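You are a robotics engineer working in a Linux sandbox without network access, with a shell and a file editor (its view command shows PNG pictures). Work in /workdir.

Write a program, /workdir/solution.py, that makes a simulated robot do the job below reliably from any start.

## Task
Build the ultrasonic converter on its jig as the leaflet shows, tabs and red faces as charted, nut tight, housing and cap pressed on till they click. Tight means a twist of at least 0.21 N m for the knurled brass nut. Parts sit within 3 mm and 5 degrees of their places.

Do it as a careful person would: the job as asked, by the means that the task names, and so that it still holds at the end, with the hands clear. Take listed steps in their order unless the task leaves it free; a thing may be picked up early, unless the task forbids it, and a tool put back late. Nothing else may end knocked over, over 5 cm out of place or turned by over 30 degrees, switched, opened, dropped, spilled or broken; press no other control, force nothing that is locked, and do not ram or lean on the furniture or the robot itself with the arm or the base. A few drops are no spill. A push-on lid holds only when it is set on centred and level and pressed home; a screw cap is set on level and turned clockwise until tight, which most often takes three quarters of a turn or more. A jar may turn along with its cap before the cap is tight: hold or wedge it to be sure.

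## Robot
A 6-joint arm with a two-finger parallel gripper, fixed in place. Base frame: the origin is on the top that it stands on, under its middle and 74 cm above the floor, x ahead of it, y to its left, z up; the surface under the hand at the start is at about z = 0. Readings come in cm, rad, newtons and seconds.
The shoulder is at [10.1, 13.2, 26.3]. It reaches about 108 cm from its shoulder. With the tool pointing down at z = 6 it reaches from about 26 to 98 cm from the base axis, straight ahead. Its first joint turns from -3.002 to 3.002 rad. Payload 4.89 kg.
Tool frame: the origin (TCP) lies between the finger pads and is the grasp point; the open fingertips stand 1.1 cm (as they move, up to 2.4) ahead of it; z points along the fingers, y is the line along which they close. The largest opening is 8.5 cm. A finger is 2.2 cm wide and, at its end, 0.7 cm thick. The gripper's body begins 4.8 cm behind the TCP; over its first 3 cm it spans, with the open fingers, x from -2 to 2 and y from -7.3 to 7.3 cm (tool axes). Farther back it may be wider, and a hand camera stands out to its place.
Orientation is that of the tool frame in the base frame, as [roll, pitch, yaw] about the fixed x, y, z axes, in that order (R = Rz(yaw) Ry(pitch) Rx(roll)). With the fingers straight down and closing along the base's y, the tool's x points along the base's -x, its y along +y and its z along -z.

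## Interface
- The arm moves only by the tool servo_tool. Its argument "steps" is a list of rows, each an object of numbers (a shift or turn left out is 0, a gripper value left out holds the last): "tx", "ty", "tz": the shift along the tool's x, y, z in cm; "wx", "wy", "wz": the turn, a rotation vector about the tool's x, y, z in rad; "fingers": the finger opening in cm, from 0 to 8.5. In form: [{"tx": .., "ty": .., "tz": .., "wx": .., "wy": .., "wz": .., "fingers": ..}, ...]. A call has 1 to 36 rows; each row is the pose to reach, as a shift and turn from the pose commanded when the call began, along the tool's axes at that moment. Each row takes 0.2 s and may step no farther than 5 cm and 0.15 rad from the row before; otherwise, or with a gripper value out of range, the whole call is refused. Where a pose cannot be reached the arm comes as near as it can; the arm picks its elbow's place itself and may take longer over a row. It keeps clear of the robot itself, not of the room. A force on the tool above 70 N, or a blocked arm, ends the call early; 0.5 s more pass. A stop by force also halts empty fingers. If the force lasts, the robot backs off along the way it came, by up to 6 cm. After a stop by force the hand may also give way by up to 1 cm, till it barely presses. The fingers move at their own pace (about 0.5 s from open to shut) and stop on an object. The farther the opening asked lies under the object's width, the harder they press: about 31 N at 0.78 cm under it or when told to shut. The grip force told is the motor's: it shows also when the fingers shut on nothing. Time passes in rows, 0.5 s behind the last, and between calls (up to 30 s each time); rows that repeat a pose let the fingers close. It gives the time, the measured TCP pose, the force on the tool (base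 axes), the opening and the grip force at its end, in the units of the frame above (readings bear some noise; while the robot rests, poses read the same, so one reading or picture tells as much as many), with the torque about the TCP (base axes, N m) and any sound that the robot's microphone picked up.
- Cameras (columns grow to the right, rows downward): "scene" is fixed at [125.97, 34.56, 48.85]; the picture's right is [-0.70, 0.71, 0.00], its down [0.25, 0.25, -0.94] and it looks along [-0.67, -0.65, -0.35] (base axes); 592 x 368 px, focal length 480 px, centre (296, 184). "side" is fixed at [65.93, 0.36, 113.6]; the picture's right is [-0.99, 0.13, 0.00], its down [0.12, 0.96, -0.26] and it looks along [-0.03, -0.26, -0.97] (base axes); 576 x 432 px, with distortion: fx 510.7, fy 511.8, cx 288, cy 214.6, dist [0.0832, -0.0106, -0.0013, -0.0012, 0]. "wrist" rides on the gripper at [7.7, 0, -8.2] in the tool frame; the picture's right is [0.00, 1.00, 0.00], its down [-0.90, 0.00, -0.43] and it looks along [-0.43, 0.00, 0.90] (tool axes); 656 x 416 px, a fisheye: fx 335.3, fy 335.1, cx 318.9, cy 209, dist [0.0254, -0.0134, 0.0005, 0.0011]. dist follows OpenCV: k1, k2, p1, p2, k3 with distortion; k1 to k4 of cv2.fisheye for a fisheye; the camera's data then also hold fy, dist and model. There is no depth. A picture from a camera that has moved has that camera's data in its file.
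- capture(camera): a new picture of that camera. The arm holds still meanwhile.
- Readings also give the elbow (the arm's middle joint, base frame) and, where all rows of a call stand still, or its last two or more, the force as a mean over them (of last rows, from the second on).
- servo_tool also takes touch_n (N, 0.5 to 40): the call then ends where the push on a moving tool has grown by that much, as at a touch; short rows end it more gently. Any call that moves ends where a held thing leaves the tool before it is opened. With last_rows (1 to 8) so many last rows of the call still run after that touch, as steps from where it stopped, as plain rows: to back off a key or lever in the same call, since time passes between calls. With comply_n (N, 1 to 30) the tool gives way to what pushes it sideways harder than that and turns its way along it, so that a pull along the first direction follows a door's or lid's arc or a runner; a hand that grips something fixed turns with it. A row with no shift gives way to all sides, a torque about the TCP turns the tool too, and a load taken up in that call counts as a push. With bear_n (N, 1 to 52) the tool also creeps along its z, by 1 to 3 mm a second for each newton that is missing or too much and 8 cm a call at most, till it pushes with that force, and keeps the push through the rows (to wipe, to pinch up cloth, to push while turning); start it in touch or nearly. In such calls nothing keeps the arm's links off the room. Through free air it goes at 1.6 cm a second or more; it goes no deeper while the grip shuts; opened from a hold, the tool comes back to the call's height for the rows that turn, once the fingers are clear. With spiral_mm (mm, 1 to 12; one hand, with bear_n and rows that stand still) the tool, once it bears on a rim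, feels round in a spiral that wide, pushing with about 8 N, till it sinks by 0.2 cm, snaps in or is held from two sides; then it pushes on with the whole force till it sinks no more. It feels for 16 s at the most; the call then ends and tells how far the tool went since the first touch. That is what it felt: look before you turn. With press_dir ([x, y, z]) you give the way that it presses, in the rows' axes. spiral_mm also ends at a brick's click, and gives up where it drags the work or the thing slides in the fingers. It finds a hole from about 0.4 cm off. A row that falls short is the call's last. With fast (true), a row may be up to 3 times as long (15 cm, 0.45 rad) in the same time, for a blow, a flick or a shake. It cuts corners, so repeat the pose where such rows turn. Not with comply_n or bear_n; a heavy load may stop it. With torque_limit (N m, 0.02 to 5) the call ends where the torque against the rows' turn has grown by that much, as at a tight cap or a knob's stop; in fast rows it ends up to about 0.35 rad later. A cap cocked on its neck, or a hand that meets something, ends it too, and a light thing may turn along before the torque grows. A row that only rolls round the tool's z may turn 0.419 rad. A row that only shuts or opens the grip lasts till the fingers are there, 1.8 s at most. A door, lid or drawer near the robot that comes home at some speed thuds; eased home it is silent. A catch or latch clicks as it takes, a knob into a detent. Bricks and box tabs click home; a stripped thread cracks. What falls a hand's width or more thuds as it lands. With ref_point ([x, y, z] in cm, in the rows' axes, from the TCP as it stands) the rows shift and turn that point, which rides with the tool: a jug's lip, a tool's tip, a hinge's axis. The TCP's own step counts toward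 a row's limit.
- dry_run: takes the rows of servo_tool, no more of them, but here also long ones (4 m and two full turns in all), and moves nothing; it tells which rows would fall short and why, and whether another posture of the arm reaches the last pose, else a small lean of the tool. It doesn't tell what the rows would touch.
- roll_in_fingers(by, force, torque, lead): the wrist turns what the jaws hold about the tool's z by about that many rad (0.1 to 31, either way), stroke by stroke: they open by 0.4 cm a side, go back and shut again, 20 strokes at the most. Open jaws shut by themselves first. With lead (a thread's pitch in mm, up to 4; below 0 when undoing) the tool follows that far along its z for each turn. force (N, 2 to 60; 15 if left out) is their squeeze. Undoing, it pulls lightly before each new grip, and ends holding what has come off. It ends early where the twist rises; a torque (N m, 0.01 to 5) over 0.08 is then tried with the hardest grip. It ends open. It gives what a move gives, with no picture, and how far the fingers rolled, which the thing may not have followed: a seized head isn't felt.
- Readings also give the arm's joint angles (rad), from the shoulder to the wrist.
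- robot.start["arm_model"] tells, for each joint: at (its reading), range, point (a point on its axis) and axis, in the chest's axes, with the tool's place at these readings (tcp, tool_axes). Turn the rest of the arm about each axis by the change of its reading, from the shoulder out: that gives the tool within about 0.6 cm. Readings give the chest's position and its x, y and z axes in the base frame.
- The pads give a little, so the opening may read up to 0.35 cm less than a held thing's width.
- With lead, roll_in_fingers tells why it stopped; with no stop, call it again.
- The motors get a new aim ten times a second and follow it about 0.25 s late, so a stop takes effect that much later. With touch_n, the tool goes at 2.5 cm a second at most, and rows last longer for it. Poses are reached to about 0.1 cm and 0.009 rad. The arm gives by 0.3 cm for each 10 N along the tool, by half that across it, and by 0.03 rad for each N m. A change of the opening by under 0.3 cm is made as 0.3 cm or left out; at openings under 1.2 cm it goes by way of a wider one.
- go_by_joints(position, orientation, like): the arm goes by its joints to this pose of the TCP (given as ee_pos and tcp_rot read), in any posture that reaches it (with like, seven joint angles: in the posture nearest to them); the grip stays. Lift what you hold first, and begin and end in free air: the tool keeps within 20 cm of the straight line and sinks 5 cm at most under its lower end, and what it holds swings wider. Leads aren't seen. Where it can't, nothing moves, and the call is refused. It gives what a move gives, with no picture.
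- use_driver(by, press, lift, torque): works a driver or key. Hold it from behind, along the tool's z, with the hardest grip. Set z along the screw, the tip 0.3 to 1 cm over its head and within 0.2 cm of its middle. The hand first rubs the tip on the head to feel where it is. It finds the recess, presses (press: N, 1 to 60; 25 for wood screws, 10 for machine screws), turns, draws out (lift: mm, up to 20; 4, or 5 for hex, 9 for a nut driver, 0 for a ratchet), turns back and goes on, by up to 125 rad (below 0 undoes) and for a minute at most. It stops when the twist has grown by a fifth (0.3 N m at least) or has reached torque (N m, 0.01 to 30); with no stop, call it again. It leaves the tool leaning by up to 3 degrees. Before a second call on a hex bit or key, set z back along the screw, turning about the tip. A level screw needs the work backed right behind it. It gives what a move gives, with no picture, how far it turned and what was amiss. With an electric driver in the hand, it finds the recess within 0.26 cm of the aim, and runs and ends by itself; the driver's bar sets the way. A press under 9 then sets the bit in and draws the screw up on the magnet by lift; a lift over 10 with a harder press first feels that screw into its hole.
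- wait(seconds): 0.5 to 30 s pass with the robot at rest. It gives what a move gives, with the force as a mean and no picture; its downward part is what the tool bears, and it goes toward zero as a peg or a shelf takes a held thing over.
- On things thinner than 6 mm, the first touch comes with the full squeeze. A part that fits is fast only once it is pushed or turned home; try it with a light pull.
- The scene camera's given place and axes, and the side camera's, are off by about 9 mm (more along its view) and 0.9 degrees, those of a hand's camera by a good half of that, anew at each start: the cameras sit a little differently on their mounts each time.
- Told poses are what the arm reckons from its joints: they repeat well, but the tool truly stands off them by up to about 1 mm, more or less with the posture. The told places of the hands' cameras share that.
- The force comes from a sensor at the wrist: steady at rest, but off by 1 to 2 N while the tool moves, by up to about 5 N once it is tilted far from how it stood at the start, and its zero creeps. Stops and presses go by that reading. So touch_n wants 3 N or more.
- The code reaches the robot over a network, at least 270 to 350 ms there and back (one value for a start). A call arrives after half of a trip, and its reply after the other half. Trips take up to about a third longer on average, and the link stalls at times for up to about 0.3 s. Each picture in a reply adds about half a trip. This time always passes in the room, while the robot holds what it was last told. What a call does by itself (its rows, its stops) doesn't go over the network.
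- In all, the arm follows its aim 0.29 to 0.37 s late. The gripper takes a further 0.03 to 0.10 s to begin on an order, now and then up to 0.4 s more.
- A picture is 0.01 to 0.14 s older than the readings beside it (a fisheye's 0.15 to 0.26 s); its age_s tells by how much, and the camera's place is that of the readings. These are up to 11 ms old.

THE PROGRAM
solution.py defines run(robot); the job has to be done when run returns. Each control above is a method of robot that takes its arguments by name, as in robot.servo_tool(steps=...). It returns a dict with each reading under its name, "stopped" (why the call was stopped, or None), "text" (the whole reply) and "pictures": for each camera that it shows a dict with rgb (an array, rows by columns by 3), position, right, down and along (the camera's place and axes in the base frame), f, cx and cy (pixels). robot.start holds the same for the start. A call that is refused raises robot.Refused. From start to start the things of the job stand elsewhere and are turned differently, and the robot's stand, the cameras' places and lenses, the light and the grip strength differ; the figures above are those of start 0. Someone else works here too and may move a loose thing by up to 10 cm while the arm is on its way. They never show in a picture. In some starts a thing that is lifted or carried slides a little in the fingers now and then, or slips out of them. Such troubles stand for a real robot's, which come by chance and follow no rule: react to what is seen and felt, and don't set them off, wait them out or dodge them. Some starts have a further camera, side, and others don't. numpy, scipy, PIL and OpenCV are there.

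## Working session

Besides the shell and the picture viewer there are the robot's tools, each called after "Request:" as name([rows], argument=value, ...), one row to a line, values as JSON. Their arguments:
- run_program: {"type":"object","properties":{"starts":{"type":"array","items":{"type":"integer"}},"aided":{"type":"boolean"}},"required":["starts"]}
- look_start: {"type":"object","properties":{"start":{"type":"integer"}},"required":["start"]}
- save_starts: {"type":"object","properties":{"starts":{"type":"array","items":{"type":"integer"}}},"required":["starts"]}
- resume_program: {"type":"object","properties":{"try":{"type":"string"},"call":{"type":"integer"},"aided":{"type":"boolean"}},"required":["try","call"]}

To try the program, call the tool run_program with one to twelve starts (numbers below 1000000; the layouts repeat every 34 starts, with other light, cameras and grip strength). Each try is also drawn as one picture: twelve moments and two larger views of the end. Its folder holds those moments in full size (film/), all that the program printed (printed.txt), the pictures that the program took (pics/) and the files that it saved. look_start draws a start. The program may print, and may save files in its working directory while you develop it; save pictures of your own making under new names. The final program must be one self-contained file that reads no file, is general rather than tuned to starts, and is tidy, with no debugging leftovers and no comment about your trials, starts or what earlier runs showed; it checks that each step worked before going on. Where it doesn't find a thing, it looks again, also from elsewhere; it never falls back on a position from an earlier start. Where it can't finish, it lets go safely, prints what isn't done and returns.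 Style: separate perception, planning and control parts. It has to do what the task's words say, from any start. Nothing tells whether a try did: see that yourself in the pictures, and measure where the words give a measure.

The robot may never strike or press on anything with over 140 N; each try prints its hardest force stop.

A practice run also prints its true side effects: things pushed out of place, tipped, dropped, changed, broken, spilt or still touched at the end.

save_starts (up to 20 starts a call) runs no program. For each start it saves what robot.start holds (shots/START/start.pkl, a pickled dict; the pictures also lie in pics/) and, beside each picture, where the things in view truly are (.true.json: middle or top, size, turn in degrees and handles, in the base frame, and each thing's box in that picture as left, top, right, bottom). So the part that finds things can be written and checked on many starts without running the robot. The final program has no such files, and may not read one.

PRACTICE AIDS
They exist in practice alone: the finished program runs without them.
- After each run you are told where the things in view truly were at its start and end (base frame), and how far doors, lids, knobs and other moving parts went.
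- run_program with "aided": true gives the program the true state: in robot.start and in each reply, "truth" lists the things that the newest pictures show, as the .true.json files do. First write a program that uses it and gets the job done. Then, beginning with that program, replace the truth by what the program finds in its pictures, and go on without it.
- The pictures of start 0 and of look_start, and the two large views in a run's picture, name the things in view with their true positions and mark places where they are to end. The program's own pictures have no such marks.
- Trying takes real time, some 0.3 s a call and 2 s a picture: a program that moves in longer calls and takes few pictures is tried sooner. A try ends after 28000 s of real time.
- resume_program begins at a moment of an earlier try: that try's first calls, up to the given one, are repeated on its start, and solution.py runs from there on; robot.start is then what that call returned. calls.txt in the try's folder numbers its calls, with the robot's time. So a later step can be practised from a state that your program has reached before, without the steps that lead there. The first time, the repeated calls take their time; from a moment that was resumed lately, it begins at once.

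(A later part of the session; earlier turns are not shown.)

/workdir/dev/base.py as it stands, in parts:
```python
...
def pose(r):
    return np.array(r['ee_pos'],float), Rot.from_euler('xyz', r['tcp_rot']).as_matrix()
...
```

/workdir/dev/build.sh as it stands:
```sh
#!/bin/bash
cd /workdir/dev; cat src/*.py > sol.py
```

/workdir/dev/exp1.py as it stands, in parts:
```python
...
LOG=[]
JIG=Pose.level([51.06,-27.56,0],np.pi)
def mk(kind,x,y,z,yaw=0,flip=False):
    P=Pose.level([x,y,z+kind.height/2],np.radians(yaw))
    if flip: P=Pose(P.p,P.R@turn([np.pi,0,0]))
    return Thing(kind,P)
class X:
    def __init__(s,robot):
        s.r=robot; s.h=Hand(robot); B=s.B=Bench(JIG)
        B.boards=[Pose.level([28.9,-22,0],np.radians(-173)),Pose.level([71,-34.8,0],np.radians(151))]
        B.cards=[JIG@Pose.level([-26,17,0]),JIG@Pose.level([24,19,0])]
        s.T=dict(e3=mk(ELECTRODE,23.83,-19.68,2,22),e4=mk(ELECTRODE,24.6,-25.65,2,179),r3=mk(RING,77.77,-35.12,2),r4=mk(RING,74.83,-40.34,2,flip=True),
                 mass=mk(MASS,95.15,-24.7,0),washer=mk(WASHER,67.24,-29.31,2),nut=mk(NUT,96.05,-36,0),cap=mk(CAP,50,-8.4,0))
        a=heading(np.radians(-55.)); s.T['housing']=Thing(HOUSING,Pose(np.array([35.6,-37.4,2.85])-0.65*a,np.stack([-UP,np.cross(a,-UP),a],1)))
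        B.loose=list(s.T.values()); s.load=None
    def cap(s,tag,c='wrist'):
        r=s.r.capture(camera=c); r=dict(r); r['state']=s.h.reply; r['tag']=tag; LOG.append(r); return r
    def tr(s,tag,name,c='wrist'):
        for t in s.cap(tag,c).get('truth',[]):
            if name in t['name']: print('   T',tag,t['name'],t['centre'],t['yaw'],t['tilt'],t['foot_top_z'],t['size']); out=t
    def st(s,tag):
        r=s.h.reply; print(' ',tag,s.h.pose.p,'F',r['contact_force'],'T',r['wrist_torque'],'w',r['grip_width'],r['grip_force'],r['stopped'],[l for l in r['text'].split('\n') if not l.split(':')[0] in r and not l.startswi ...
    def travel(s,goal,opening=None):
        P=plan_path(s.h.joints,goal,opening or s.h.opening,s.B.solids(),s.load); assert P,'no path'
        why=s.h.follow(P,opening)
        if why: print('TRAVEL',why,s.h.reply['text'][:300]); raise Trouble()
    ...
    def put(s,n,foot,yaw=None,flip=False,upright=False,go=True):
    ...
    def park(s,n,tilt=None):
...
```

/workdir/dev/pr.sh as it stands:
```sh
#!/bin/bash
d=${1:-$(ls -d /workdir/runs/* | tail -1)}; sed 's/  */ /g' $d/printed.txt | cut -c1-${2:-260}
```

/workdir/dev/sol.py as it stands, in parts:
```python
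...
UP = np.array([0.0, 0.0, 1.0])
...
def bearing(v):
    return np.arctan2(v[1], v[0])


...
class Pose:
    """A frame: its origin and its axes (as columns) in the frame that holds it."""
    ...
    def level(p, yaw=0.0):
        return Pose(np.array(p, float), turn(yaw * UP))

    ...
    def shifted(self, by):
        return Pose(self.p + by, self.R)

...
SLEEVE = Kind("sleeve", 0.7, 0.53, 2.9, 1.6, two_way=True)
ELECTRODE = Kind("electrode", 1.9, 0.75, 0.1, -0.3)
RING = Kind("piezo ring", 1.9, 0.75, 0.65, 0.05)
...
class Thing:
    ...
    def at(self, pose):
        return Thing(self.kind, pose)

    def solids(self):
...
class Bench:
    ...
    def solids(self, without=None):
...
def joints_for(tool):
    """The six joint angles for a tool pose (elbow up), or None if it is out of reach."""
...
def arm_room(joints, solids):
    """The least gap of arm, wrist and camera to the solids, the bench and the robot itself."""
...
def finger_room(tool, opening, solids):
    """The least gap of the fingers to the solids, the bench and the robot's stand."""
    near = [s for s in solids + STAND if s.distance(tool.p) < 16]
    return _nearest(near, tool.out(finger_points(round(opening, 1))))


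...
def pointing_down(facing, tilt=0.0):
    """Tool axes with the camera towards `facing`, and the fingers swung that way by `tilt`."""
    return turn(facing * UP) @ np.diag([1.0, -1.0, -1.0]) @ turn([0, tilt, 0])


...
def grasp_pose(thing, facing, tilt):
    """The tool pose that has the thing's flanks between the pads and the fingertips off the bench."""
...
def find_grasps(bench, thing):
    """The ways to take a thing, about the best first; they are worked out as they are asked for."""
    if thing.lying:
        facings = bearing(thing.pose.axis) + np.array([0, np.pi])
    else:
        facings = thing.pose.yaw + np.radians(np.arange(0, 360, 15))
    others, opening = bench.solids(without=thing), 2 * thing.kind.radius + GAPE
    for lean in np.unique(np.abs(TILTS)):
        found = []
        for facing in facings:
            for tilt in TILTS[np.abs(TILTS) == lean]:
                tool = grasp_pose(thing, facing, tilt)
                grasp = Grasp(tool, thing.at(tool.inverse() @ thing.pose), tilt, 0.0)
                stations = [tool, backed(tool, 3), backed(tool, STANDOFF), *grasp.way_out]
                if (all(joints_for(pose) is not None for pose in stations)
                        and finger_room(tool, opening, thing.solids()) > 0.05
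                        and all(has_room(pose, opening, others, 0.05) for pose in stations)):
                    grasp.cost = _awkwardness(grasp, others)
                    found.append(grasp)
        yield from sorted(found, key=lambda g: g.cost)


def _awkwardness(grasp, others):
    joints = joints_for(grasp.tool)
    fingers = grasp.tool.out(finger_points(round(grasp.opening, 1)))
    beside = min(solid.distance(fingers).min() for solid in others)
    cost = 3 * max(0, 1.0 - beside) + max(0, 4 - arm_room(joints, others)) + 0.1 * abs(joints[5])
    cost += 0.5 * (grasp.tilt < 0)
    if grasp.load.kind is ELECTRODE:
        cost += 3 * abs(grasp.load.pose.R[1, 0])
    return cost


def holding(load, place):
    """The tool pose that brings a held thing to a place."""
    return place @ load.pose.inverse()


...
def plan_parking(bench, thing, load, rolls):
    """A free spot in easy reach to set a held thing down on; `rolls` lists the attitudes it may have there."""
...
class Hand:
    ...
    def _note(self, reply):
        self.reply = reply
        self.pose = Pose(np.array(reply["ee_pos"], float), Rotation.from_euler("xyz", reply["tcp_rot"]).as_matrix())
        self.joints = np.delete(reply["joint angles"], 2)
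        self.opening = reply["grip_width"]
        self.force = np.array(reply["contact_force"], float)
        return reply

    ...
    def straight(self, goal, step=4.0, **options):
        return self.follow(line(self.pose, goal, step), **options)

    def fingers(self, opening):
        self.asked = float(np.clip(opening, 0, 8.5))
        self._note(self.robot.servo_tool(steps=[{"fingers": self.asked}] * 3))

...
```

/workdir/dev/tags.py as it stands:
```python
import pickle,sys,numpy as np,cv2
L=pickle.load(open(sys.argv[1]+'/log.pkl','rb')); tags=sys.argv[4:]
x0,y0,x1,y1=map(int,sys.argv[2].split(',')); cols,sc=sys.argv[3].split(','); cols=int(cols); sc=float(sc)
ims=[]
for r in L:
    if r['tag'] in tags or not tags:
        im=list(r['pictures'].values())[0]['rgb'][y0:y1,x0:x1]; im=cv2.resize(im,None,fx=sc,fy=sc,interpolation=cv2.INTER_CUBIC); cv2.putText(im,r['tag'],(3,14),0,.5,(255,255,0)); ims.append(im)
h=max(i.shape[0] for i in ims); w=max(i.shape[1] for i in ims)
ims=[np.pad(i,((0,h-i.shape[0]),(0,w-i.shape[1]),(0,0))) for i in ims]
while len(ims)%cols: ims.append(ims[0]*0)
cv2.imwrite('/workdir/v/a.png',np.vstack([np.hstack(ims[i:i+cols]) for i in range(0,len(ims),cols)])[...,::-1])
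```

Request:
resume_program(try="runs/008_start0", call=230, aided=true)

```text
start 0: the program ran to its end; ended at 575 s after 26 calls; force stops 2, the hardest at 103 N; side effects: none; picture: runs/009_start0/film.png
truly, at the start (base frame, cm): white insulating sleeve middle [64.3, -34.5, 3.5], turned 151.0 degrees; copper electrode middle [33.6, -18.4, 2.6], turned -5.0 degrees; piezo ring middle [77.7, -35.1, 2.3], turned 151.0 degrees; copper electrode middle [33.8, -24.5, 2.6], turned -161.0 degrees; piezo ring middle [74.8, -40.3, 2.3], turned 151.0 degrees; copper electrode middle [24.0, -19.5, 2.6], turned 22.0 degrees; piezo ring middle [69.5, -37.4, 2.3], turned 151.0 degrees; copper electrode middle [24.3, -25.6, 2.6], turned 179.0 degrees; piezo ring middle [72.4, -32.2, 2.3], turned 151.0 degrees; steel back mass middle [95.1, -24.7, 1.1], turned 48.0 degrees; thick washer middle [67.2, -29.3, 2.1], turned 151.0 degrees; knurled brass nut middle [96.0, -36.0, 0.6], turned -17.0 degrees; black converter housing middle [35.6, -37.4, 2.9], turned -55.0 degrees; red dust cap middle [50.0, -8.4, 0.8], turned 18.0 degrees; electrode board middle [28.9, -22.0, 1.2], turned -173.0 degrees
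truly, at the end (base frame, cm): white insulating sleeve middle [51.0, -27.6, 7.5], turned 180.0 degrees; copper electrode middle [51.2, -27.5, 6.6], turned 0.0 degrees; piezo ring middle [51.0, -27.6, 7.9], turned -134.0 degrees; copper electrode middle [50.8, -27.5, 7.3], turned 180.0 degrees; piezo ring middle [51.0, -27.6, 8.7], turned -163.0 degrees; copper electrode middle [51.2, -27.6, 8.1], turned -27.0 degrees; piezo ring middle [51.1, -27.6, 6.4], turned 135.0 degrees; copper electrode middle [50.7, -27.6, 8.8], turned -179.0 degrees; piezo ring middle [50.9, -27.6, 7.2], turned 134.0 degrees; steel back mass middle [90.7, -39.4, 1.1], turned 50.0 degrees; thick washer middle [67.2, -29.3, 2.1], turned 151.0 degrees; knurled brass nut middle [96.0, -36.0, 0.6], turned -17.0 degrees; black converter housing middle [35.6, -37.4, 2.9], turned -55.0 degrees; red dust cap middle [50.0, -8.4, 0.8], turned 18.0 degrees; ring board middle [71.0, -34.8, 1.2], turned 151.0 degrees; electrode board middle [28.9, -22.0, 1.2], turned -173.0 degrees
19, 0.0, 2.037, 2.353, 1.573, -0.656], 'elbow': [15.8, -9.2, 66.61], 'chest position': [-0.0, 0.01, 26.3], 'chest axes': [[1.0, 0.0, 0.0], [0.0, 1.0, 0.0], [0.0, 0.0, 1.0]], 'stops so far': '2, the hardest at 103 N', 'fingers rolled': 2.653, 'strokes': 5, 'pictures': {}}
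[-0.13   0.053  0.54 ]
   T roll2 knurled brass nut [96.0, -36.0, 0.6] -17.0 0 [0.0, 1.2] [2.8, 2.8, 1.2]
{'stopped': 'the twist at the wrist rose to the torque asked for', 'time_s': 531.7, 'ee_pos': [51.03, -27.54, 14.7], 'tcp_rot': [-3.141, -0.007, 2.601], 'contact_force': [-0.3, 0.4, -0.2], 'mean force': [-0.09, 0.53, -0.13], 'wrist_torque': [-0.05, -0.07, 0.0], 'grip_width': 1.65, 'grip_force': 0.2, 'joint angles': [-0.805, 0.323, 0.0, 2.032, 2.347, 1.573, -0.264], 'elbow': [15.8, -9.2, 66.61], 'chest position': [-0.0, 0.01, 26.3], 'chest axes': [[1.0, 0.0, 0.0], [0.0, 1.0, 0.0], [0.0, 0.0, 1.0]], 'stops so far': '2, the hardest at 103 N', 'fingers rolled': 3.334, 'strokes': 5, 'pictures': {}}
[-0.02   0.003  0.62 ]
   T roll3 knurled brass nut [96.0, -36.0, 0.6] -17.0 0 [0.0, 1.2] [2.8, 2.8, 1.2]
{'stopped': 'the twist at the wrist rose to the torque asked for', 'time_s': 547.1, 'ee_pos': [51.03, -27.59, 14.67], 'tcp_rot': [-3.136, -0.005, 1.749], 'contact_force': [-0.3, 0.4, 0.3], 'mean force': [-0.17, 0.55, 0.45], 'wrist_torque': [-0.06, -0.04, 0.0], 'grip_width': 1.73, 'grip_force': 0.1, 'joint angles': [-0.806, 0.323, 0.0, 2.032, 2.346, 1.571, 0.586], 'elbow': [15.8, -9.2, 66.61], 'chest position': [-0.0, 0.01, 26.3], 'chest axes': [[1.0, 0.0, 0.0], [0.0, 1.0, 0.0], [0.0, 0.0, 1.0]], 'stops so far': '2, the hardest at 103 N', 'fingers rolled': 0.873, 'strokes': 2, 'pictures': {}}
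[-0.02  -0.047  0.59 ]
   T roll4 knurled brass nut [96.0, -36.0, 0.6] -17.0 0 [0.0, 1.2] [2.8, 2.8, 1.2]
{'stopped': 'it turns too hard, or the strokes slip, at about 0.24 N m', 'time_s': 574.2, 'ee_pos': [51.05, -27.55, 14.64], 'tcp_rot': [-3.141, -0.004, 2.442], 'contact_force': [0.7, 0.8, 0.0], 'mean force': [0.46, 0.53, -0.09], 'wrist_torque': [-0.11, 0.1, 0.02], 'grip_width': 1.65, 'grip_force': 0.1, 'joint angles': [-0.805, 0.321, 0.0, 2.035, 2.354, 1.571, -0.106], 'elbow': [15.8, -9.2, 66.61], 'chest position': [-0.0, 0.01, 26.3], 'chest axes': [[1.0, 0.0, 0.0], [0.0, 1.0, 0.0], [0.0, 0.0, 1.0]], 'stops so far': '2, the hardest at 103 N', 'fingers rolled': 2.129, 'strokes': 4, 'pictures': {}}
[ 0.    -0.007  0.56 ]
   T roll5 knurled brass nut [96.0, -36.0, 0.6] -17.0 0 [0.0, 1.2] [2.8, 2.8, 1.2]
```

```bash
cd /workdir; dev/pr.sh "" 900; tail -22 $(ls -d runs/* | tail -1)/calls.txt
```

```text
== nut tilt 0.0 0.007552501795711879
 err [0. 0.02 0.022] None
 grip [ 63.06 -12.54 2.63] F [0.3, -0.6, 0.5] T [0.08, 0.04, 0.01] w 2.33 0.1 None []
 err [-0.03 -0.037 1.97 ]
[ 0. -0.017 0.57 ] None
 touch [ 51.05 -27.56 14.65] F [0.8, 0.8, 0.2] T [-0.1, 0.11, 0.01] w 2.33 0.1 None []
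 T nut_on knurled brass nut [96.0, -36.0, 0.6] -17.0 0 [0.0, 1.2] [2.8, 2.8, 1.2]
{'stopped': 'the twist at the wrist rose to the torque asked for', 'time_s': 434.7, 'ee_pos': [51.03, -27.55, 14.63], 'tcp_rot': [3.14, 0.0, 2.564], 'contact_force': [0.1, 1.1, 0.1], 'mean force': [0.28, 0.91, 0.0], 'wrist_torque': [-0.13, 0.02, 0.0], 'grip_width': 1.65, 'grip_force': 0.1, 'joint angles': [-0.806, 0.321, 0.0, 2.037, 2.358, 1.569, -0.229], 'elbow': [15.8, -9.2, 66.61], 'chest position': [-0.0, 0.01, 26.3], 'chest axes': [[1.0, 0.0, 0.0], [0.0, 1.0, 0.0], [0.0, 0.0, 1.0]], 'stops so far': '2, the hardest at 103 N', 'fingers rolled': 3.526, 'strokes': 4, 'pictures': {}}
[-0.02 -0.007 0.55 ]
 T roll0 knurled brass nut [96.0, -36.0, 0.6] -17.0 0 [0.0, 1.2] [2.8, 2.8, 1.2]
{'stopped': 'the twist at the wrist rose to the torque asked for', 'time_s': 462.9, 'ee_pos': [51.0, -27.51, 14.68], 'tcp_rot': [3.141, -0.003, 1.667], 'contact_force': [-0.2, 1.1, 0.4], 'mean force': [-0.19, 1.2, 0.54], 'wrist_torque': [-0.14, -0.03, -0.03], 'grip_width': 1.73, 'grip_force': 0.0, 'joint angles': [-0.806, 0.319, 0.0, 2.037, 2.354, 1.569, 0.668], 'elbow': [15.8, -9.2, 66.61], 'chest position': [-0.0, 0.01, 26.3], 'chest axes': [[1.0, 0.0, 0.0], [0.0, 1.0, 0.0], [0.0, 0.0, 1.0]], 'stops so far': '2, the hardest at 103 N', 'fingers rolled': 4.032, 'strokes': 4, 'pictures': {}}
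[-0.05 0.033 0.6 ]
 T roll1 knurled brass nut [96.0, -36.0, 0.6] -17.0 0 [0.0, 1.2] [2.8, 2.8, 1.2]
{'stopped': 'the twist at the wrist rose to the torque asked for', 'time_s': 498.4, 'ee_pos': [50.92, -27.49, 14.62], 'tcp_rot': [3.14, -0.005, 2.992], 'contact_force': [0.6, 0.9, -0.5], 'mean force': [0.74, 0.82, -0.15], 'wrist_torque': [-0.12, 0.07, 0.0], 'grip_width': 1.73, 'grip_force': 0.1, 'joint angles': [-0.806, 0.319, 0.0, 2.037, 2.353, 1.573, -0.656], 'elbow': [15.8, -9.2, 66.61], 'chest position': [-0.0, 0.01, 26.3], 'chest axes': [[1.0, 0.0, 0.0], [0.0, 1.0, 0.0], [0.0, 0.0, 1.0]], 'stops so far': '2, the hardest at 103 N', 'fingers rolled': 2.653, 'strokes': 5, 'pictures': {}}
[-0.13 0.053 0.54 ]
 T roll2 knurled brass nut [96.0, -36.0, 0.6] -17.0 0 [0.0, 1.2] [2.8, 2.8, 1.2]
{'stopped': 'the twist at the wrist rose to the torque asked for', 'time_s': 531.7, 'ee_pos': [51.03, -27.54, 14.7], 'tcp_rot': [-3.141, -0.007, 2.601], 'contact_force': [-0.3, 0.4, -0.2], 'mean force': [-0.09, 0.53, -0.13], 'wrist_torque': [-0.05, -0.07, 0.0], 'grip_width': 1.65, 'grip_force': 0.2, 'joint angles': [-0.805, 0.323, 0.0, 2.032, 2.347, 1.573, -0.264], 'elbow': [15.8, -9.2, 66.61], 'chest position': [-0.0, 0.01, 26.3], 'chest axes': [[1.0, 0.0, 0.0], [0.0, 1.0, 0.0], [0.0, 0.0, 1.0]], 'stops so far': '2, the hardest at 103 N', 'fingers rolled': 3.334, 'strokes': 5, 'pictures': {}}
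[-0.02 0.003 0.62 ]
 T roll3 knurled brass nut [96.0, -36.0, 0.6] -17.0 0 [0.0, 1.2] [2.8, 2.8, 1.2]
{'stopped': 'the twist at the wrist rose to the torque asked for', 'time_s': 547.1, 'ee_pos': [51.03, -27.59, 14.67], 'tcp_rot': [-3.136, -0.005, 1.749], 'contact_force': [-0.3, 0.4, 0.3], 'mean force': [-0.17, 0.55, 0.45], 'wrist_torque': [-0.06, -0.04, 0.0], 'grip_width': 1.73, 'grip_force': 0.1, 'joint angles': [-0.806, 0.323, 0.0, 2.032, 2.346, 1.571, 0.586], 'elbow': [15.8, -9.2, 66.61], 'chest position': [-0.0, 0.01, 26.3], 'chest axes': [[1.0, 0.0, 0.0], [0.0, 1.0, 0.0], [0.0, 0.0, 1.0]], 'stops so far': '2, the hardest at 103 N', 'fingers rolled': 0.873, 'strokes': 2, 'pictures': {}}
[-0.02 -0.047 0.59 ]
 T roll4 knurled brass nut [96.0, -36.0, 0.6] -17.0 0 [0.0, 1.2] [2.8, 2.8, 1.2]
{'stopped': 'it turns too hard, or the strokes slip, at about 0.24 N m', 'time_s': 574.2, 'ee_pos': [51.05, -27.55, 14.64], 'tcp_rot': [-3.141, -0.004, 2.442], 'contact_force': [0.7, 0.8, 0.0], 'mean force': [0.46, 0.53, -0.09], 'wrist_torque': [-0.11, 0.1, 0.02], 'grip_width': 1.65, 'grip_force': 0.1, 'joint angles': [-0.805, 0.321, 0.0, 2.035, 2.354, 1.571, -0.106], 'elbow': [15.8, -9.2, 66.61], 'chest position': [-0.0, 0.01, 26.3], 'chest axes': [[1.0, 0.0, 0.0], [0.0, 1.0, 0.0], [0.0, 0.0, 1.0]], 'stops so far': '2, the hardest at 103 N', 'fingers rolled': 2.129, 'strokes': 4, 'pictures': {}}
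[ 0. -0.007 0.56 ]
 T roll5 knurled brass nut [96.0, -36.0, 0.6] -17.0 0 [0.0, 1.2] [2.8, 2.8, 1.2]
235 391.3 s servo_tool
236 393.0 s servo_tool
237 395.4 s servo_tool
238 395.7 s capture
239 398.7 s servo_tool
240 400.0 s servo_tool
241 400.4 s capture
242 402.2 s servo_tool
243 406.1 s servo_tool
244 406.5 s capture
245 434.7 s roll_in_fingers
246 435.0 s capture
247 462.9 s roll_in_fingers
248 463.3 s capture
249 498.4 s roll_in_fingers
250 498.8 s capture
251 531.7 s roll_in_fingers
252 532.1 s capture
253 547.1 s roll_in_fingers
254 547.4 s capture
255 574.2 s roll_in_fingers
256 574.5 s capture
```

```bash
cd /workdir/dev; python - <<'EOF'
import re
p='src/n_grasp.py'; s=open(p).read()
s=s.replace("""                        and finger_room(tool, opening, thing.solids()) > 0.05
""","""                        and finger_room(tool, opening, thing.solids()) > 0.05
                        and _misses_tab(grasp.load)
""")
s=s.replace("""def _awkwardness(""","""def _misses_tab(load):
    return load.kind is not ELECTRODE or abs(load.pose.R[1, 0]) < 0.55


def _awkwardness(""")
open(p,'w').write(s)
p='exp1.py'; s=open(p).read()
s=s.replace("s.T=dict(","s.T=dict(sleeve=mk(SLEEVE,64.3,-34.5,2),e1=mk(ELECTRODE,33.35,-18.4,2,-5),e2=mk(ELECTRODE,34.04,-24.42,2,-161),r1=mk(RING,69.5,-37.4,2),r2=mk(RING,72.4,-32.2,2,flip=True),")
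s=s.replace("    def tr(s,tag,name,c='wrist'):","    def tr(s,tag,name,c='wrist'):\n        if name in('electrode','piezo ring'): s.cap(tag,c); return")
open(p,'w').write(s)
EOF
./build.sh
cat > exp1b.py <<'EOF'
def short(r): return {k:v for k,v in r.items() if k not in('truth','text','elbow','chest position','chest axes','pictures','joint angles','time_s','contact_force')}
def run(robot):
    x=X(robot); h=x.h
    try:
        x.put('sleeve',6.0); x.put('e1',6.0,np.pi); x.put('r1',6.1); x.put('e2',6.75,0.0); x.put('r2',6.85,flip=True)
        x.put('e3',7.5,np.pi); x.put('r3',7.6); x.put('e4',8.25,0.0); x.put('r4',8.35,flip=True)
        x.put('mass',9.0); x.put('washer',11.2); x.park('nut')
        x.put('nut',11.45,go=False)
        why=h.straight(x.tool.shifted(0.6*UP),0.1,touch_n=4); print(h.pose.p-x.tool.p,why); x.st('touch'); x.tr('nut_on','nut')
        for i in range(8):
            r=h._note(robot.roll_in_fingers(by=12.5,force=20,torque=0.35,lead=1.5)); print(short(r)); print(h.pose.p-x.tool.p)
            x.tr('roll%d'%i,'nut')
            if r['stopped']: break
    finally: pickle.dump(LOG,open('log.pkl','wb'))
EOF
cat sol.py exp1.py exp1b.py > ../solution.py
```

```text
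(no output)
```

Request:
run_program(starts=[0], aided=true)

```text
start 0: the program ran to its end; ended at 599 s after 237 calls; force stops 0; side effects: none; picture: runs/010_start0/film.png
truly, at the start (base frame, cm): white insulating sleeve middle [64.3, -34.5, 3.5], turned 151.0 degrees; copper electrode middle [33.6, -18.4, 2.6], turned -5.0 degrees; piezo ring middle [77.7, -35.1, 2.3], turned 151.0 degrees; copper electrode middle [33.8, -24.5, 2.6], turned -161.0 degrees; piezo ring middle [74.8, -40.3, 2.3], turned 151.0 degrees; copper electrode middle [24.0, -19.5, 2.6], turned 22.0 degrees; piezo ring middle [69.5, -37.4, 2.3], turned 151.0 degrees; copper electrode middle [24.3, -25.6, 2.6], turned 179.0 degrees; piezo ring middle [72.4, -32.2, 2.3], turned 151.0 degrees; steel back mass middle [95.1, -24.7, 1.1], turned 48.0 degrees; thick washer middle [67.2, -29.3, 2.1], turned 151.0 degrees; knurled brass nut middle [96.0, -36.0, 0.6], turned -17.0 degrees; black converter housing middle [35.6, -37.4, 2.9], turned -55.0 degrees; red dust cap middle [50.0, -8.4, 0.8], turned 18.0 degrees; electrode board middle [28.9, -22.0, 1.2], turned -173.0 degrees
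truly, at the end (base frame, cm): white insulating sleeve middle [51.0, -27.5, 7.4], turned -172.0 degrees; copper electrode middle [51.2, -27.5, 6.6], turned -6.0 degrees; piezo ring middle [76.1, -35.9, 2.1], turned 144.0 degrees; copper electrode middle [50.8, -27.5, 7.3], turned -180.0 degrees; piezo ring middle [51.0, -27.6, 8.2], turned -157.0 degrees; copper electrode middle [51.2, -27.5, 8.1], turned 5.0 degrees; piezo ring middle [51.1, -27.5, 6.4], turned -134.0 degrees; copper electrode middle [50.9, -27.5, 8.4], turned 179.0 degrees; piezo ring middle [51.0, -27.6, 7.2], turned -179.0 degrees; steel back mass middle [51.0, -27.5, 9.9], turned 158.0 degrees; thick washer middle [51.0, -27.5, 11.1], turned 176.0 degrees; knurled brass nut middle [51.0, -27.5, 11.9], turned -78.0 degrees; black converter housing middle [35.6, -37.4, 2.9], turned -55.0 degrees; red dust cap middle [50.0, -8.4, 0.8], turned 18.0 degrees; ring board middle [71.0, -34.8, 1.2], turned 151.0 degrees; electrode board middle [28.9, -22.0, 1.2], turned -173.0 degrees
6 -12.56   0.6 ] [-0.31   0.148 -0.939]
  down [ 63.5  -12.79   2.67] F [0.9, 0.4, -0.2] T [-0.06, 0.17, 0.03] w 2.8 17.8 stopped in row 11: the force on the tool changed by as much as was asked; the commanded pose now lies on the row's line, as far along as the tool got []
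[-0.014  0.007  0.01 ]
   T nut_parked knurled brass nut [63.1, -12.6, 0.6] 123.0 0 [0.0, 1.2] [2.8, 2.8, 1.2]
== nut tilt 0.0 0.0011741444642597563
  err [ 0.01   0.01  -0.028] None
  grip [ 63.07 -12.55   2.59] F [0.6, 0.3, 0.5] T [-0.02, 0.08, 0.03] w 2.8 18.2 None []
  err [-0.035  0.037  1.99 ]
[-0.025 -0.013  1.43 ] stopped in row 8: the force on the tool changed by as much as was asked; the commanded pose now lies on the row's line, as far along as the tool got
  touch [ 51.04 -27.56  15.47] F [-0.5, 0.2, 1.1] T [0.04, 0.05, 0.01] w 2.8 18.2 stopped in row 8: the force on the tool changed by as much as was asked; the commanded pose now lies on the row's line, as far along as the tool got []
   T nut_on knurled brass nut [51.1, -27.6, 13.5] 148.0 1 [12.9, 14.1] [2.8, 2.8, 1.2]
{'stopped': None, 'ee_pos': [51.0, -27.52, 15.22], 'tcp_rot': [-3.129, 0.005, 0.066], 'mean force': [0.64, 0.46, 0.29], 'wrist_torque': [-0.08, 0.12, 0.02], 'grip_width': 4.2, 'grip_force': 0.1, 'fingers rolled': 12.497, 'strokes': 5}
[-0.065  0.027  1.18 ]
   T roll0 knurled brass nut [51.0, -27.5, 12.7] 151.0 0 [12.1, 13.3] [2.8, 2.8, 1.2]
{'stopped': None, 'ee_pos': [50.97, -27.51, 14.89], 'tcp_rot': [-3.119, -0.002, 0.127], 'mean force': [0.39, 0.29, 0.3], 'wrist_torque': [-0.05, -0.01, 0.0], 'grip_width': 4.2, 'grip_force': 0.0, 'fingers rolled': 12.497, 'strokes': 5}
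[-0.095  0.037  0.85 ]
   T roll1 knurled brass nut [51.0, -27.5, 12.4] 153.0 0 [11.8, 13.0] [2.8, 2.8, 1.2]
{'stopped': None, 'ee_pos': [50.98, -27.54, 14.59], 'tcp_rot': [-3.122, -0.007, 0.193], 'mean force': [0.18, 1.22, -0.17], 'wrist_torque': [-0.14, -0.01, 0.0], 'grip_width': 4.15, 'grip_force': 0.2, 'fingers rolled': 12.497, 'strokes': 5}
[-0.085  0.007  0.55 ]
   T roll2 knurled brass nut [51.0, -27.5, 12.1] 155.0 0 [11.5, 12.7] [2.8, 2.8, 1.2]
{'stopped': 'the twist at the wrist rose to the torque asked for', 'ee_pos': [51.03, -27.56, 14.33], 'tcp_rot': [3.133, -0.019, 1.991], 'mean force': [0.48, 1.25, 0.01], 'wrist_torque': [-0.2, 0.07, 0.02], 'grip_width': 4.12, 'grip_force': 0.1, 'fingers rolled': 10.332, 'strokes': 7}
[-0.035 -0.013  0.29 ]
   T roll3 knurled brass nut [51.0, -27.5, 11.9] -78.0 0 [11.3, 12.5] [2.8, 2.8, 1.2]
```

```bash
cd /workdir; dev/pr.sh "" 330 | sed 's/stopped in row \([0-9]*\): the force.*/TOUCH/' | grep -v "^ grip" | awk '/^==/{printf "\n"} {printf "%s |",$0} /^\{|T /{printf "\n"}'; tail -12 $(ls -d runs/* | tail -1)/calls.txt
```

```text
== sleeve tilt 0.0 0.005193549591531413 | err [0.07 0.03 0.022] None | err [-0.021 -0.064 7.41 ] | err [-0.011 0.016 6.5 ] TOUCH | err [-0.031 0.006 0.04 ] None | T sleeve_done white insulating sleeve [51.0, -27.5, 7.5] -164.0 0 [6.0, 8.9] [1.4, 1.4, 2.9] |

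== e1 tilt 0.0 1.7266644199122592 | err [-0.01 -0.01 0.06] None | err [0.029 0.04 7.43 ] | err [0.019 0.01 6.45 ] None | err [-0.001 -0.01 2.79 ] TOUCH |
== r1 tilt 0.0 0.05938757641694357 | err [ 0.04 -0.01 -0.05] None | err [ 0.05 -0.049 7.35 ] | err [-0.03 0.031 6.27 ] None | err [-0.01 -0.009 0.12 ] None |
== e2 tilt 0.0 0.3283456255246037 | err [-0.06 0.05 0.01] None | err [-0.06 -0.027 6.66 ] | err [0. 0.033 5.65 ] None | err [ 0.02 -0.027 0.41 ] None |
== r2 tilt 0.0 0.0110523664917927 | err [ 0.05 -0.01 -0.01] None | err [-0.023 -0.048 6.59 ] | err [0.007 0.042 5.5 ] None | err [-0.053 -0.028 0.13 ] None |
== e3 tilt 20.0 3.3077858446051454 | err [-0.035 -0.025 -0.052] None | err [-0.012 -0.008 5.92 ] | err [-0.012 -0.028 4.9 ] None | err [ 0.048 -0.008 1.31 ] TOUCH |
== r3 tilt 0.0 0.06854114279671777 | err [ 0.02 -0.03 -0.04] None | err [-0.064 0.048 5.74 ] | err [ 0.036 -0.052 4.87 ] None | err [-0.024 -0.002 1.16 ] TOUCH |
== e4 tilt 0.0 1.4491057689763431 | err [-0.03 0.01 0.07] None | err [-0.04 -0.049 5.16 ] | err [0.02 0.021 4.16 ] None | err [-0.04 0.071 0.41 ] None |
== r4 tilt 0.0 0.008651426607254382 | err [ 0.01 -0.03 -0.03] None | err [-0.032 0.04 5.03 ] | err [ 0.018 -0.02 4.1 ] None | err [-0.022 -0.06 0.01 ] None |
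== mass tilt 10.0 0.1631222554647616 | err [-0.049 -0.047 -0.046] None | err [-0.049 -0.033 4.45 ] | err [-0.029 0.017 3.41 ] None | err [ 0.001 -0.003 1.68 ] TOUCH | T mass_done steel back mass [51.0, -27.6, 10.0] 163.0 1 [8.8, 11.1] [3.8, 3.8, 2.2] |

== washer tilt 0.0 0.3672426193580892 | err [-0.03 0.02 -0.006] None | err [0.032 0.019 2.15 ] | err [-0.008 0.009 1.22 ] None | err [ 0.012 -0.011 0.37 ] None | T washer_done thick washer [51.0, -27.6, 11.2] -179.0 1 [11.0, 11.3] [2.4, 2.4, 0.2] |

== nut tilt 20.0 0.23229678885370106 | err [-0.028 0.014 -0.062] None |park [ 63.06 -12.56 0.6 ] [-0.31 0.148 -0.939] | down [ 63.5 -12.79 2.67] F [0.9, 0.4, -0.2] T [-0.06, 0.17, 0.03] w 2.8 17.8 TOUCH |
[-0.014 0.007 0.01 ] | T nut_parked knurled brass nut [63.1, -12.6, 0.6] 123.0 0 [0.0, 1.2] [2.8, 2.8, 1.2] |

== nut tilt 0.0 0.0011741444642597563 | err [ 0.01 0.01 -0.028] None | err [-0.035 0.037 1.99 ] |[-0.025 -0.013 1.43 ] TOUCH | touch [ 51.04 -27.56 15.47] F [-0.5, 0.2, 1.1] T [0.04, 0.05, 0.01] w 2.8 18.2 TOUCH |
 T nut_on knurled brass nut [51.1, -27.6, 13.5] 148.0 1 [12.9, 14.1] [2.8, 2.8, 1.2] |
{'stopped': None, 'ee_pos': [51.0, -27.52, 15.22], 'tcp_rot': [-3.129, 0.005, 0.066], 'mean force': [0.64, 0.46, 0.29], 'wrist_torque': [-0.08, 0.12, 0.02], 'grip_width': 4.2, 'grip_force': 0.1, 'fingers rolled': 12.497, 'strokes': 5} |
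[-0.065 0.027 1.18 ] | T roll0 knurled brass nut [51.0, -27.5, 12.7] 151.0 0 [12.1, 13.3] [2.8, 2.8, 1.2] |
{'stopped': None, 'ee_pos': [50.97, -27.51, 14.89], 'tcp_rot': [-3.119, -0.002, 0.127], 'mean force': [0.39, 0.29, 0.3], 'wrist_torque': [-0.05, -0.01, 0.0], 'grip_width': 4.2, 'grip_force': 0.0, 'fingers rolled': 12.497, 'strokes': 5} |
[-0.095 0.037 0.85 ] | T roll1 knurled brass nut [51.0, -27.5, 12.4] 153.0 0 [11.8, 13.0] [2.8, 2.8, 1.2] |
{'stopped': None, 'ee_pos': [50.98, -27.54, 14.59], 'tcp_rot': [-3.122, -0.007, 0.193], 'mean force': [0.18, 1.22, -0.17], 'wrist_torque': [-0.14, -0.01, 0.0], 'grip_width': 4.15, 'grip_force': 0.2, 'fingers rolled': 12.497, 'strokes': 5} |
[-0.085 0.007 0.55 ] | T roll2 knurled brass nut [51.0, -27.5, 12.1] 155.0 0 [11.5, 12.7] [2.8, 2.8, 1.2] |
{'stopped': 'the twist at the wrist rose to the torque asked for', 'ee_pos': [51.03, -27.56, 14.33], 'tcp_rot': [3.133, -0.019, 1.991], 'mean force': [0.48, 1.25, 0.01], 'wrist_torque': [-0.2, 0.07, 0.02], 'grip_width': 4.12, 'grip_force': 0.1, 'fingers rolled': 10.332, 'strokes': 7} |
[-0.035 -0.013 0.29 ] | T roll3 knurled brass nut [51.0, -27.5, 11.9] -78.0 0 [11.3, 12.5] [2.8, 2.8, 1.2] |
226 385.8 s capture
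227 387.5 s servo_tool
228 389.9 s servo_tool
229 390.2 s capture
230 432.3 s roll_in_fingers
231 432.6 s capture
232 483.3 s roll_in_fingers
233 483.7 s capture
234 532.9 s roll_in_fingers
235 533.3 s capture
236 598.0 s roll_in_fingers
237 598.3 s capture
```

```bash
cd /workdir; python - <<'EOF'
import pickle
L=pickle.load(open('/workdir/runs/010_start0/log.pkl','rb'))
for r in L:
    if r['tag'][:2] in('r3','e3'):
        s=r['state']; print(r['tag'],s['time_s'],s['ee_pos'],s['grip_width'],s['grip_force'],s['stopped'],[ (t['centre'],t['tilt']) for t in r['truth'] if t['name']=='piezo ring' and t['centre'][0]>76 or t['name']=='copper electrode' and 50<t['centre'][0]<52 and t['centre'][2]>7.5])
EOF
grep -A1 "== r3" runs/010_start0/printed.txt; grep -A3 "== r3" runs/010_start0/printed.txt | grep grip; python dev/tags.py runs/010_start0 170,100,470,380 4,1.2 e1_in e1_done e3_in e3_done r3_look r3_held r3_above r3_in nut_above nut_on roll0 roll3
```

```text
e3_look 154.5 [26.69, -19.33, 10.53] 5.33 0.1 None [([77.7, -35.1, 2.3], 0)]
e3_held 162.9 [26.16, -19.38, 10.62] 3.52 17.8 None [([77.7, -35.1, 2.3], 0)]
e3_above 168.6 [51.41, -27.69, 15.94] 3.52 18.4 None [([77.7, -35.1, 2.3], 0), ([51.4, -27.5, 14.7], 3)]
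e3_in 176.5 [51.49, -27.69, 10.71] 3.52 17.6 stopped in row 12: the force on the tool changed by as much as was asked; the commanded pose now lies on the row's line, as far along as the tool got [([77.7, -35.1, 2.3], 0), ([51.5, -27.6, 9.5], 4)]
e3_done 180.2 [51.44, -27.65, 15.95] 5.33 0.0 None [([77.7, -35.1, 2.3], 0), ([51.6, -27.7, 8.9], 31)]
r3_look 185.4 [77.74, -35.13, 11.3] 5.33 0.3 None [([77.7, -35.1, 2.3], 0), ([51.6, -27.7, 8.9], 31)]
r3_held 193.2 [77.72, -35.08, 11.33] 3.33 0.1 stopped in row 7: the held thing left the tool; the commanded pose is now the measured one [([76.1, -35.9, 2.1], 22), ([51.6, -27.7, 8.9], 31)]
r3_above 198.7 [51.18, -27.5, 16.39] 3.33 0.1 None [([76.1, -35.9, 2.1], 22), ([51.6, -27.7, 8.9], 31)]
r3_in 206.8 [51.07, -27.55, 11.06] 3.33 0.1 stopped in row 12: the force on the tool changed by as much as was asked; the commanded pose now lies on the row's line, as far along as the tool got [([76.1, -35.9, 2.1], 22), ([51.5, -27.5, 8.9], 27)]
r3_done 210.5 [51.1, -27.57, 16.29] 5.33 0.0 None [([76.1, -35.9, 2.1], 22), ([51.5, -27.5, 8.9], 28)]
== r3 tilt 0.0 0.06854114279671777
  err [ 0.02 -0.03 -0.04] None
  grip [ 77.79 -35.15   4.3 ] F [0.1, 0.8, 0.9] T [-0.09, 0.01, 0.0] w 3.8 17.7 None []
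```

View /workdir/v/a.png

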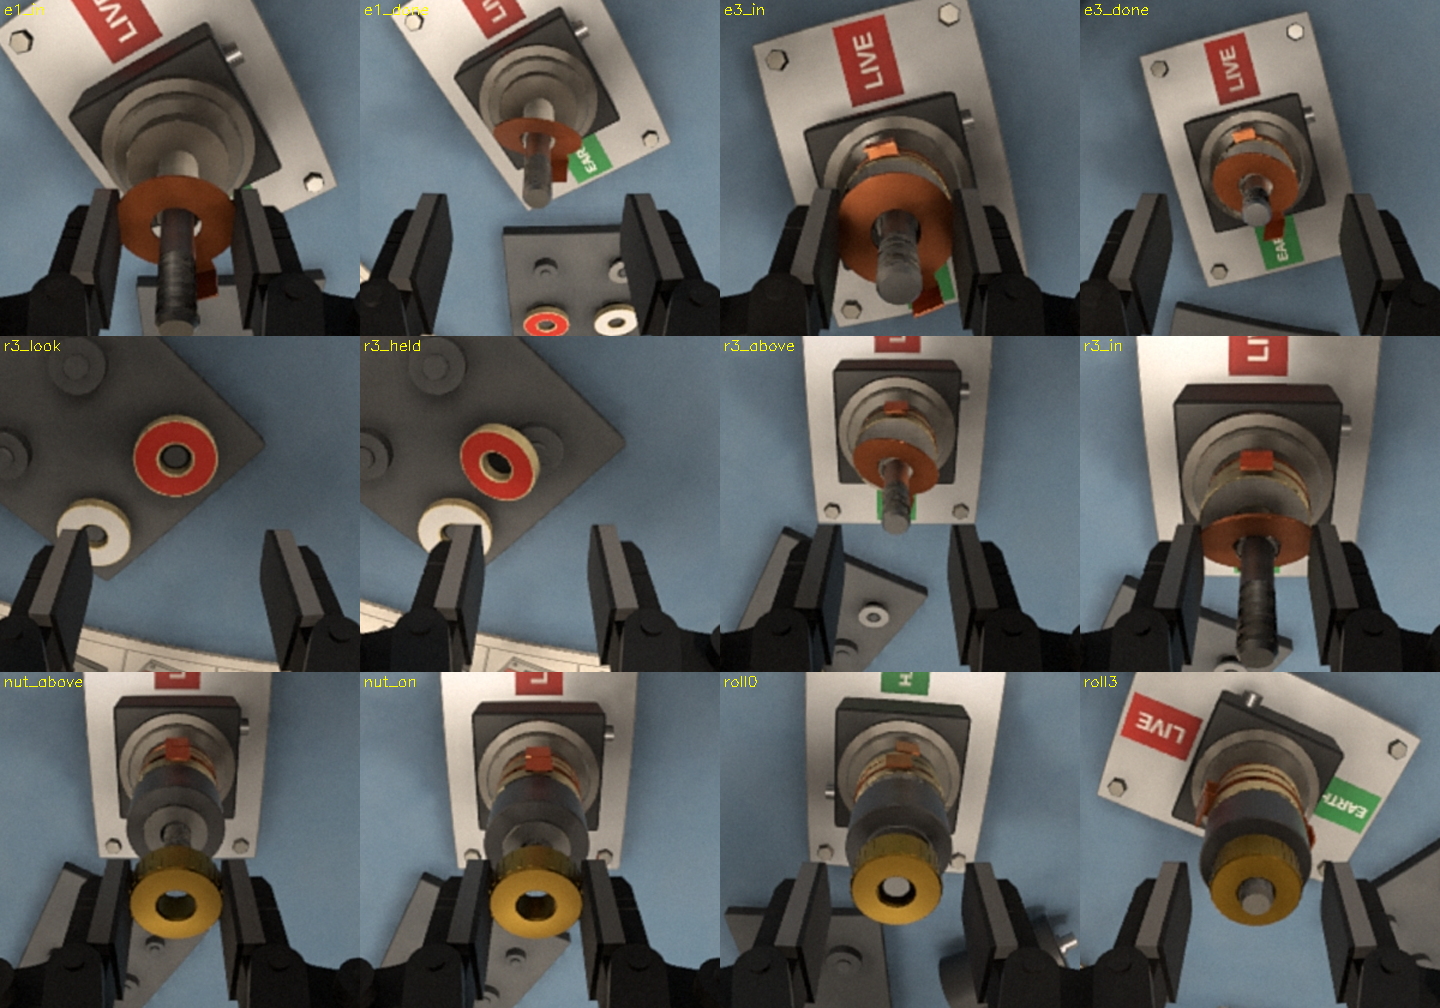

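```bash
cd /workdir/dev; cat > exp1c.py <<'EOF'
def short(r): return {k:v for k,v in r.items() if k not in('truth','text','elbow','chest position','chest axes','pictures','joint angles','time_s','contact_force','tcp_rot')}
def setup(x,done):
    z=dict(sleeve=6,e1=6,r1=6.1,e2=6.75,r2=6.85,e3=7.5,r3=7.6,e4=8.25,r4=8.35,mass=9.0,washer=11.2,nut=11.45)
    for n in done:
        t=x.T[n]; x.B.loose.remove(t); x.B.built.append(t.at(JIG@Pose.level([0,0,z[n]+t.kind.height/2],np.pi if n in('e1','e3') else 0)))
def run(robot):
    x=X(robot); h=x.h; setup(x,'sleeve e1 r1 e2 r2 e3 r3 e4 r4 mass washer nut'.split())
    try:
        x.tr('s','nut'); h.straight(h.pose.shifted(8*UP))
        for f in (0,2.0):
            x.travel(Pose(np.array([38,-34,14.]),pointing_down(np.radians(-55)+f+np.pi/2,0.0))); x.tr('h%d'%f,'housing')
        x.park('housing',0.7)
        x.B.built=[]
        x.put('housing',4.8,go=False); x.tr('above','housing')
        why=h.straight(x.tool.shifted(-0.3*UP),0.3,touch_n=5); print(h.pose.p-x.tool.p,short(h.reply)); x.tr('touch','housing')
        for f in (12,20,30,40):
            r=h._note(robot.servo_tool(steps=[{}]*8,bear_n=f)); print(h.pose.p-x.tool.p,short(r)); x.tr('press','housing')
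            if 'click' in r['text']: break
        h.fingers(7.5); x.B.built.append(x.load.at(x.place)); x.load=None; h.straight(h.pose.shifted(8*UP)); x.tr('hdone','housing')
        x.put('cap',13.8,go=False); x.tr('above','cap')
        why=h.straight(x.tool.shifted(-0.3*UP),0.15,touch_n=4); print(h.pose.p-x.tool.p,short(h.reply)); x.tr('touch','cap')
        for f in (8,14,20,30):
            r=h._note(robot.servo_tool(steps=[{}]*8,bear_n=f)); print(h.pose.p-x.tool.p,short(r)); x.tr('press','cap')
            if 'click' in r['text']: break
        h.fingers(3.5); h.straight(h.pose.shifted(5*UP)); x.tr('cdone','cap'); x.cap('scene','scene')
    finally: pickle.dump(LOG,open('log.pkl','wb'))
EOF
cat sol.py exp1.py exp1c.py > ../solution.py
```

```text
(no output)
```

Request:
resume_program(try="runs/010_start0", call=236, aided=true)

```text
start 0: the program crashed; ended at 622 s after 14 calls; force stops 0; side effects: cv can is still touched; picture: runs/011_start0/film.png
truly, at the start (base frame, cm): white insulating sleeve middle [64.3, -34.5, 3.5], turned 151.0 degrees; copper electrode middle [33.6, -18.4, 2.6], turned -5.0 degrees; piezo ring middle [77.7, -35.1, 2.3], turned 151.0 degrees; copper electrode middle [33.8, -24.5, 2.6], turned -161.0 degrees; piezo ring middle [74.8, -40.3, 2.3], turned 151.0 degrees; copper electrode middle [24.0, -19.5, 2.6], turned 22.0 degrees; piezo ring middle [69.5, -37.4, 2.3], turned 151.0 degrees; copper electrode middle [24.3, -25.6, 2.6], turned 179.0 degrees; piezo ring middle [72.4, -32.2, 2.3], turned 151.0 degrees; steel back mass middle [95.1, -24.7, 1.1], turned 48.0 degrees; thick washer middle [67.2, -29.3, 2.1], turned 151.0 degrees; knurled brass nut middle [96.0, -36.0, 0.6], turned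 -17.0 degrees; black converter housing middle [35.6, -37.4, 2.9], turned -55.0 degrees; red dust cap middle [50.0, -8.4, 0.8], turned 18.0 degrees; electrode board middle [28.9, -22.0, 1.2], turned -173.0 degrees
truly, at the end (base frame, cm): white insulating sleeve middle [51.0, -27.5, 7.4], turned -172.0 degrees; copper electrode middle [51.2, -27.5, 6.6], turned -6.0 degrees; piezo ring middle [76.1, -35.9, 2.1], turned 144.0 degrees; copper electrode middle [50.8, -27.5, 7.3], turned -180.0 degrees; piezo ring middle [51.0, -27.6, 8.2], turned -157.0 degrees; copper electrode middle [51.2, -27.5, 8.1], turned 5.0 degrees; piezo ring middle [51.1, -27.5, 6.4], turned -134.0 degrees; copper electrode middle [50.9, -27.5, 8.4], turned 179.0 degrees; piezo ring middle [51.0, -27.6, 7.2], turned -179.0 degrees; steel back mass middle [51.0, -27.5, 9.9], turned 158.0 degrees; thick washer middle [51.0, -27.5, 11.1], turned 176.0 degrees; knurled brass nut middle [51.0, -27.5, 11.9], turned -78.0 degrees; black converter housing middle [37.1, -39.6, 9.0], turned -146.0 degrees; red dust cap middle [50.0, -8.4, 0.8], turned 18.0 degrees; stack chart middle [29.5, -60.0, 13.3], turned -178.0 degrees; electrode board middle [28.9, -22.0, 1.2], turned -173.0 degrees
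   T s knurled brass nut [51.0, -27.5, 11.9] -78.0 0 [11.3, 12.5] [2.8, 2.8, 1.2]
   T h0 black converter housing [35.6, -37.4, 2.9] -55.0 90 [0.0, 5.7] [5.7, 5.7, 10.3]
   T h2 black converter housing [35.6, -37.4, 2.9] -55.0 90 [0.0, 5.7] [5.7, 5.7, 10.3]
== housing tilt 29.999999999999996 1.0474150374754116
  err [ 0.031 -0.057  0.055] None
  grip [ 36.26 -38.35   3.32] F [0.9, 0.0, 0.0] T [0.01, 0.08, 0.07] w 5.67 30.4 None []
Traceback (most recent call last):
  File "solution.py", line 881, in run
    x.park('housing',0.7)
    ~~~~~~^^^^^^^^^^^^^^^
  File "solution.py", line 867, in park
    s.pick(n,g); tool=holding(s.load,place); print('park',place.p,tool.axis)
                                     ^^^^^
UnboundLocalError: cannot access local variable 'place' where it is not associated with a value
```

```bash
cd /workdir; dev/pr.sh "" 420 | sed 's/stopped in row \([0-9]*\): the force on the tool changed by as much as was asked; the commanded pose now lies on the row.s line, as far along as the tool got/TOUCH/'; python dev/tags.py $(ls -d runs/* | tail -1) 120,40,520,400 4,1 h0 h2 housing_look housing_held housing_overpark housing_parked housing_above hdone cap_look cap_above cdone
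```

```text
 T s knurled brass nut [51.0, -27.5, 11.9] -78.0 0 [11.3, 12.5] [2.8, 2.8, 1.2]
 T h0 black converter housing [35.6, -37.4, 2.9] -55.0 90 [0.0, 5.7] [5.7, 5.7, 10.3]
 T h2 black converter housing [35.6, -37.4, 2.9] -55.0 90 [0.0, 5.7] [5.7, 5.7, 10.3]
== housing tilt 29.999999999999996 1.0474150374754116
 err [ 0.031 -0.057 0.055] None
 grip [ 36.26 -38.35 3.32] F [0.9, 0.0, 0.0] T [0.01, 0.08, 0.07] w 5.67 30.4 None []
Traceback (most recent call last):
 File "solution.py", line 881, in run
 x.park('housing',0.7)
 ~~~~~~^^^^^^^^^^^^^^^
 File "solution.py", line 867, in park
 s.pick(n,g); tool=holding(s.load,place); print('park',place.p,tool.axis)
 ^^^^^
UnboundLocalError: cannot access local variable 'place' where it is not associated with a value
```

```bash
cd /workdir/dev; sed -i "s/x.park('housing',0.7)/x.park('housing',0.5)/" exp1c.py; cat sol.py exp1.py > /tmp/e.py; cat >> /tmp/e.py <<'EOF'
import pickle
class R: start=pickle.load(open('/workdir/shots/0/start.pkl','rb'))
x=X(R); t=x.T['housing']
for g in find_grasps(x.B,t):
    pl=plan_parking(x.B,t,g.load,[np.eye(3)]); print(np.degrees(g.tilt).round(),g.load.pose.axis,g.cost,None if pl is None else (pl.p,holding(g.load,pl).axis,holding(g.load,pl).R[:,0]))
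for tilt in np.radians([30,40,50]):
    tool=grasp_pose(t,bearing(t.pose.axis)+np.pi,tilt); print(finger_room(tool,7.2,t.solids()),finger_room(tool,7.2,x.B.solids(t)),arm_room(joints_for(tool),x.B.solids(t)))
EOF
python /tmp/e.py; cat sol.py exp1.py exp1c.py > ../solution.py
```

```text
0.0 [-1. -0.  0.] 0.022205507726201744 None
10.0 [-0.985 -0.    -0.174] 0.02005434694295979 None
-10.0 [-0.985 -0.     0.174] 0.5240757045931176 None
20.0 [-0.94  -0.    -0.342] 0.01772509955705175 None
20.0 [ 0.94  -0.     0.342] 0.2886445445880655 None
-20.0 [-0.94  -0.     0.342] 0.5255147207709139 None
30.0 [ 0.866 -0.     0.5  ] 0.28785094075632095 None
30.0 [-0.866 -0.    -0.5  ] 1.0474150374754116 (array([ 63.06, -12.56,   4.5 ]), array([ 0.663, -0.557, -0.5  ]), array([-0.383,  0.321, -0.866]))
-30.0 [-0.866 -0.     0.5  ] 1.3683857844707519 None
0.7522982729734995 1.3298294899655863 2.9678717513740986
0.7502253777955383 1.284767431399469 0.8158736958601942
0.7500795513223721 1.2399427687552276 -3.0737722761779054
```

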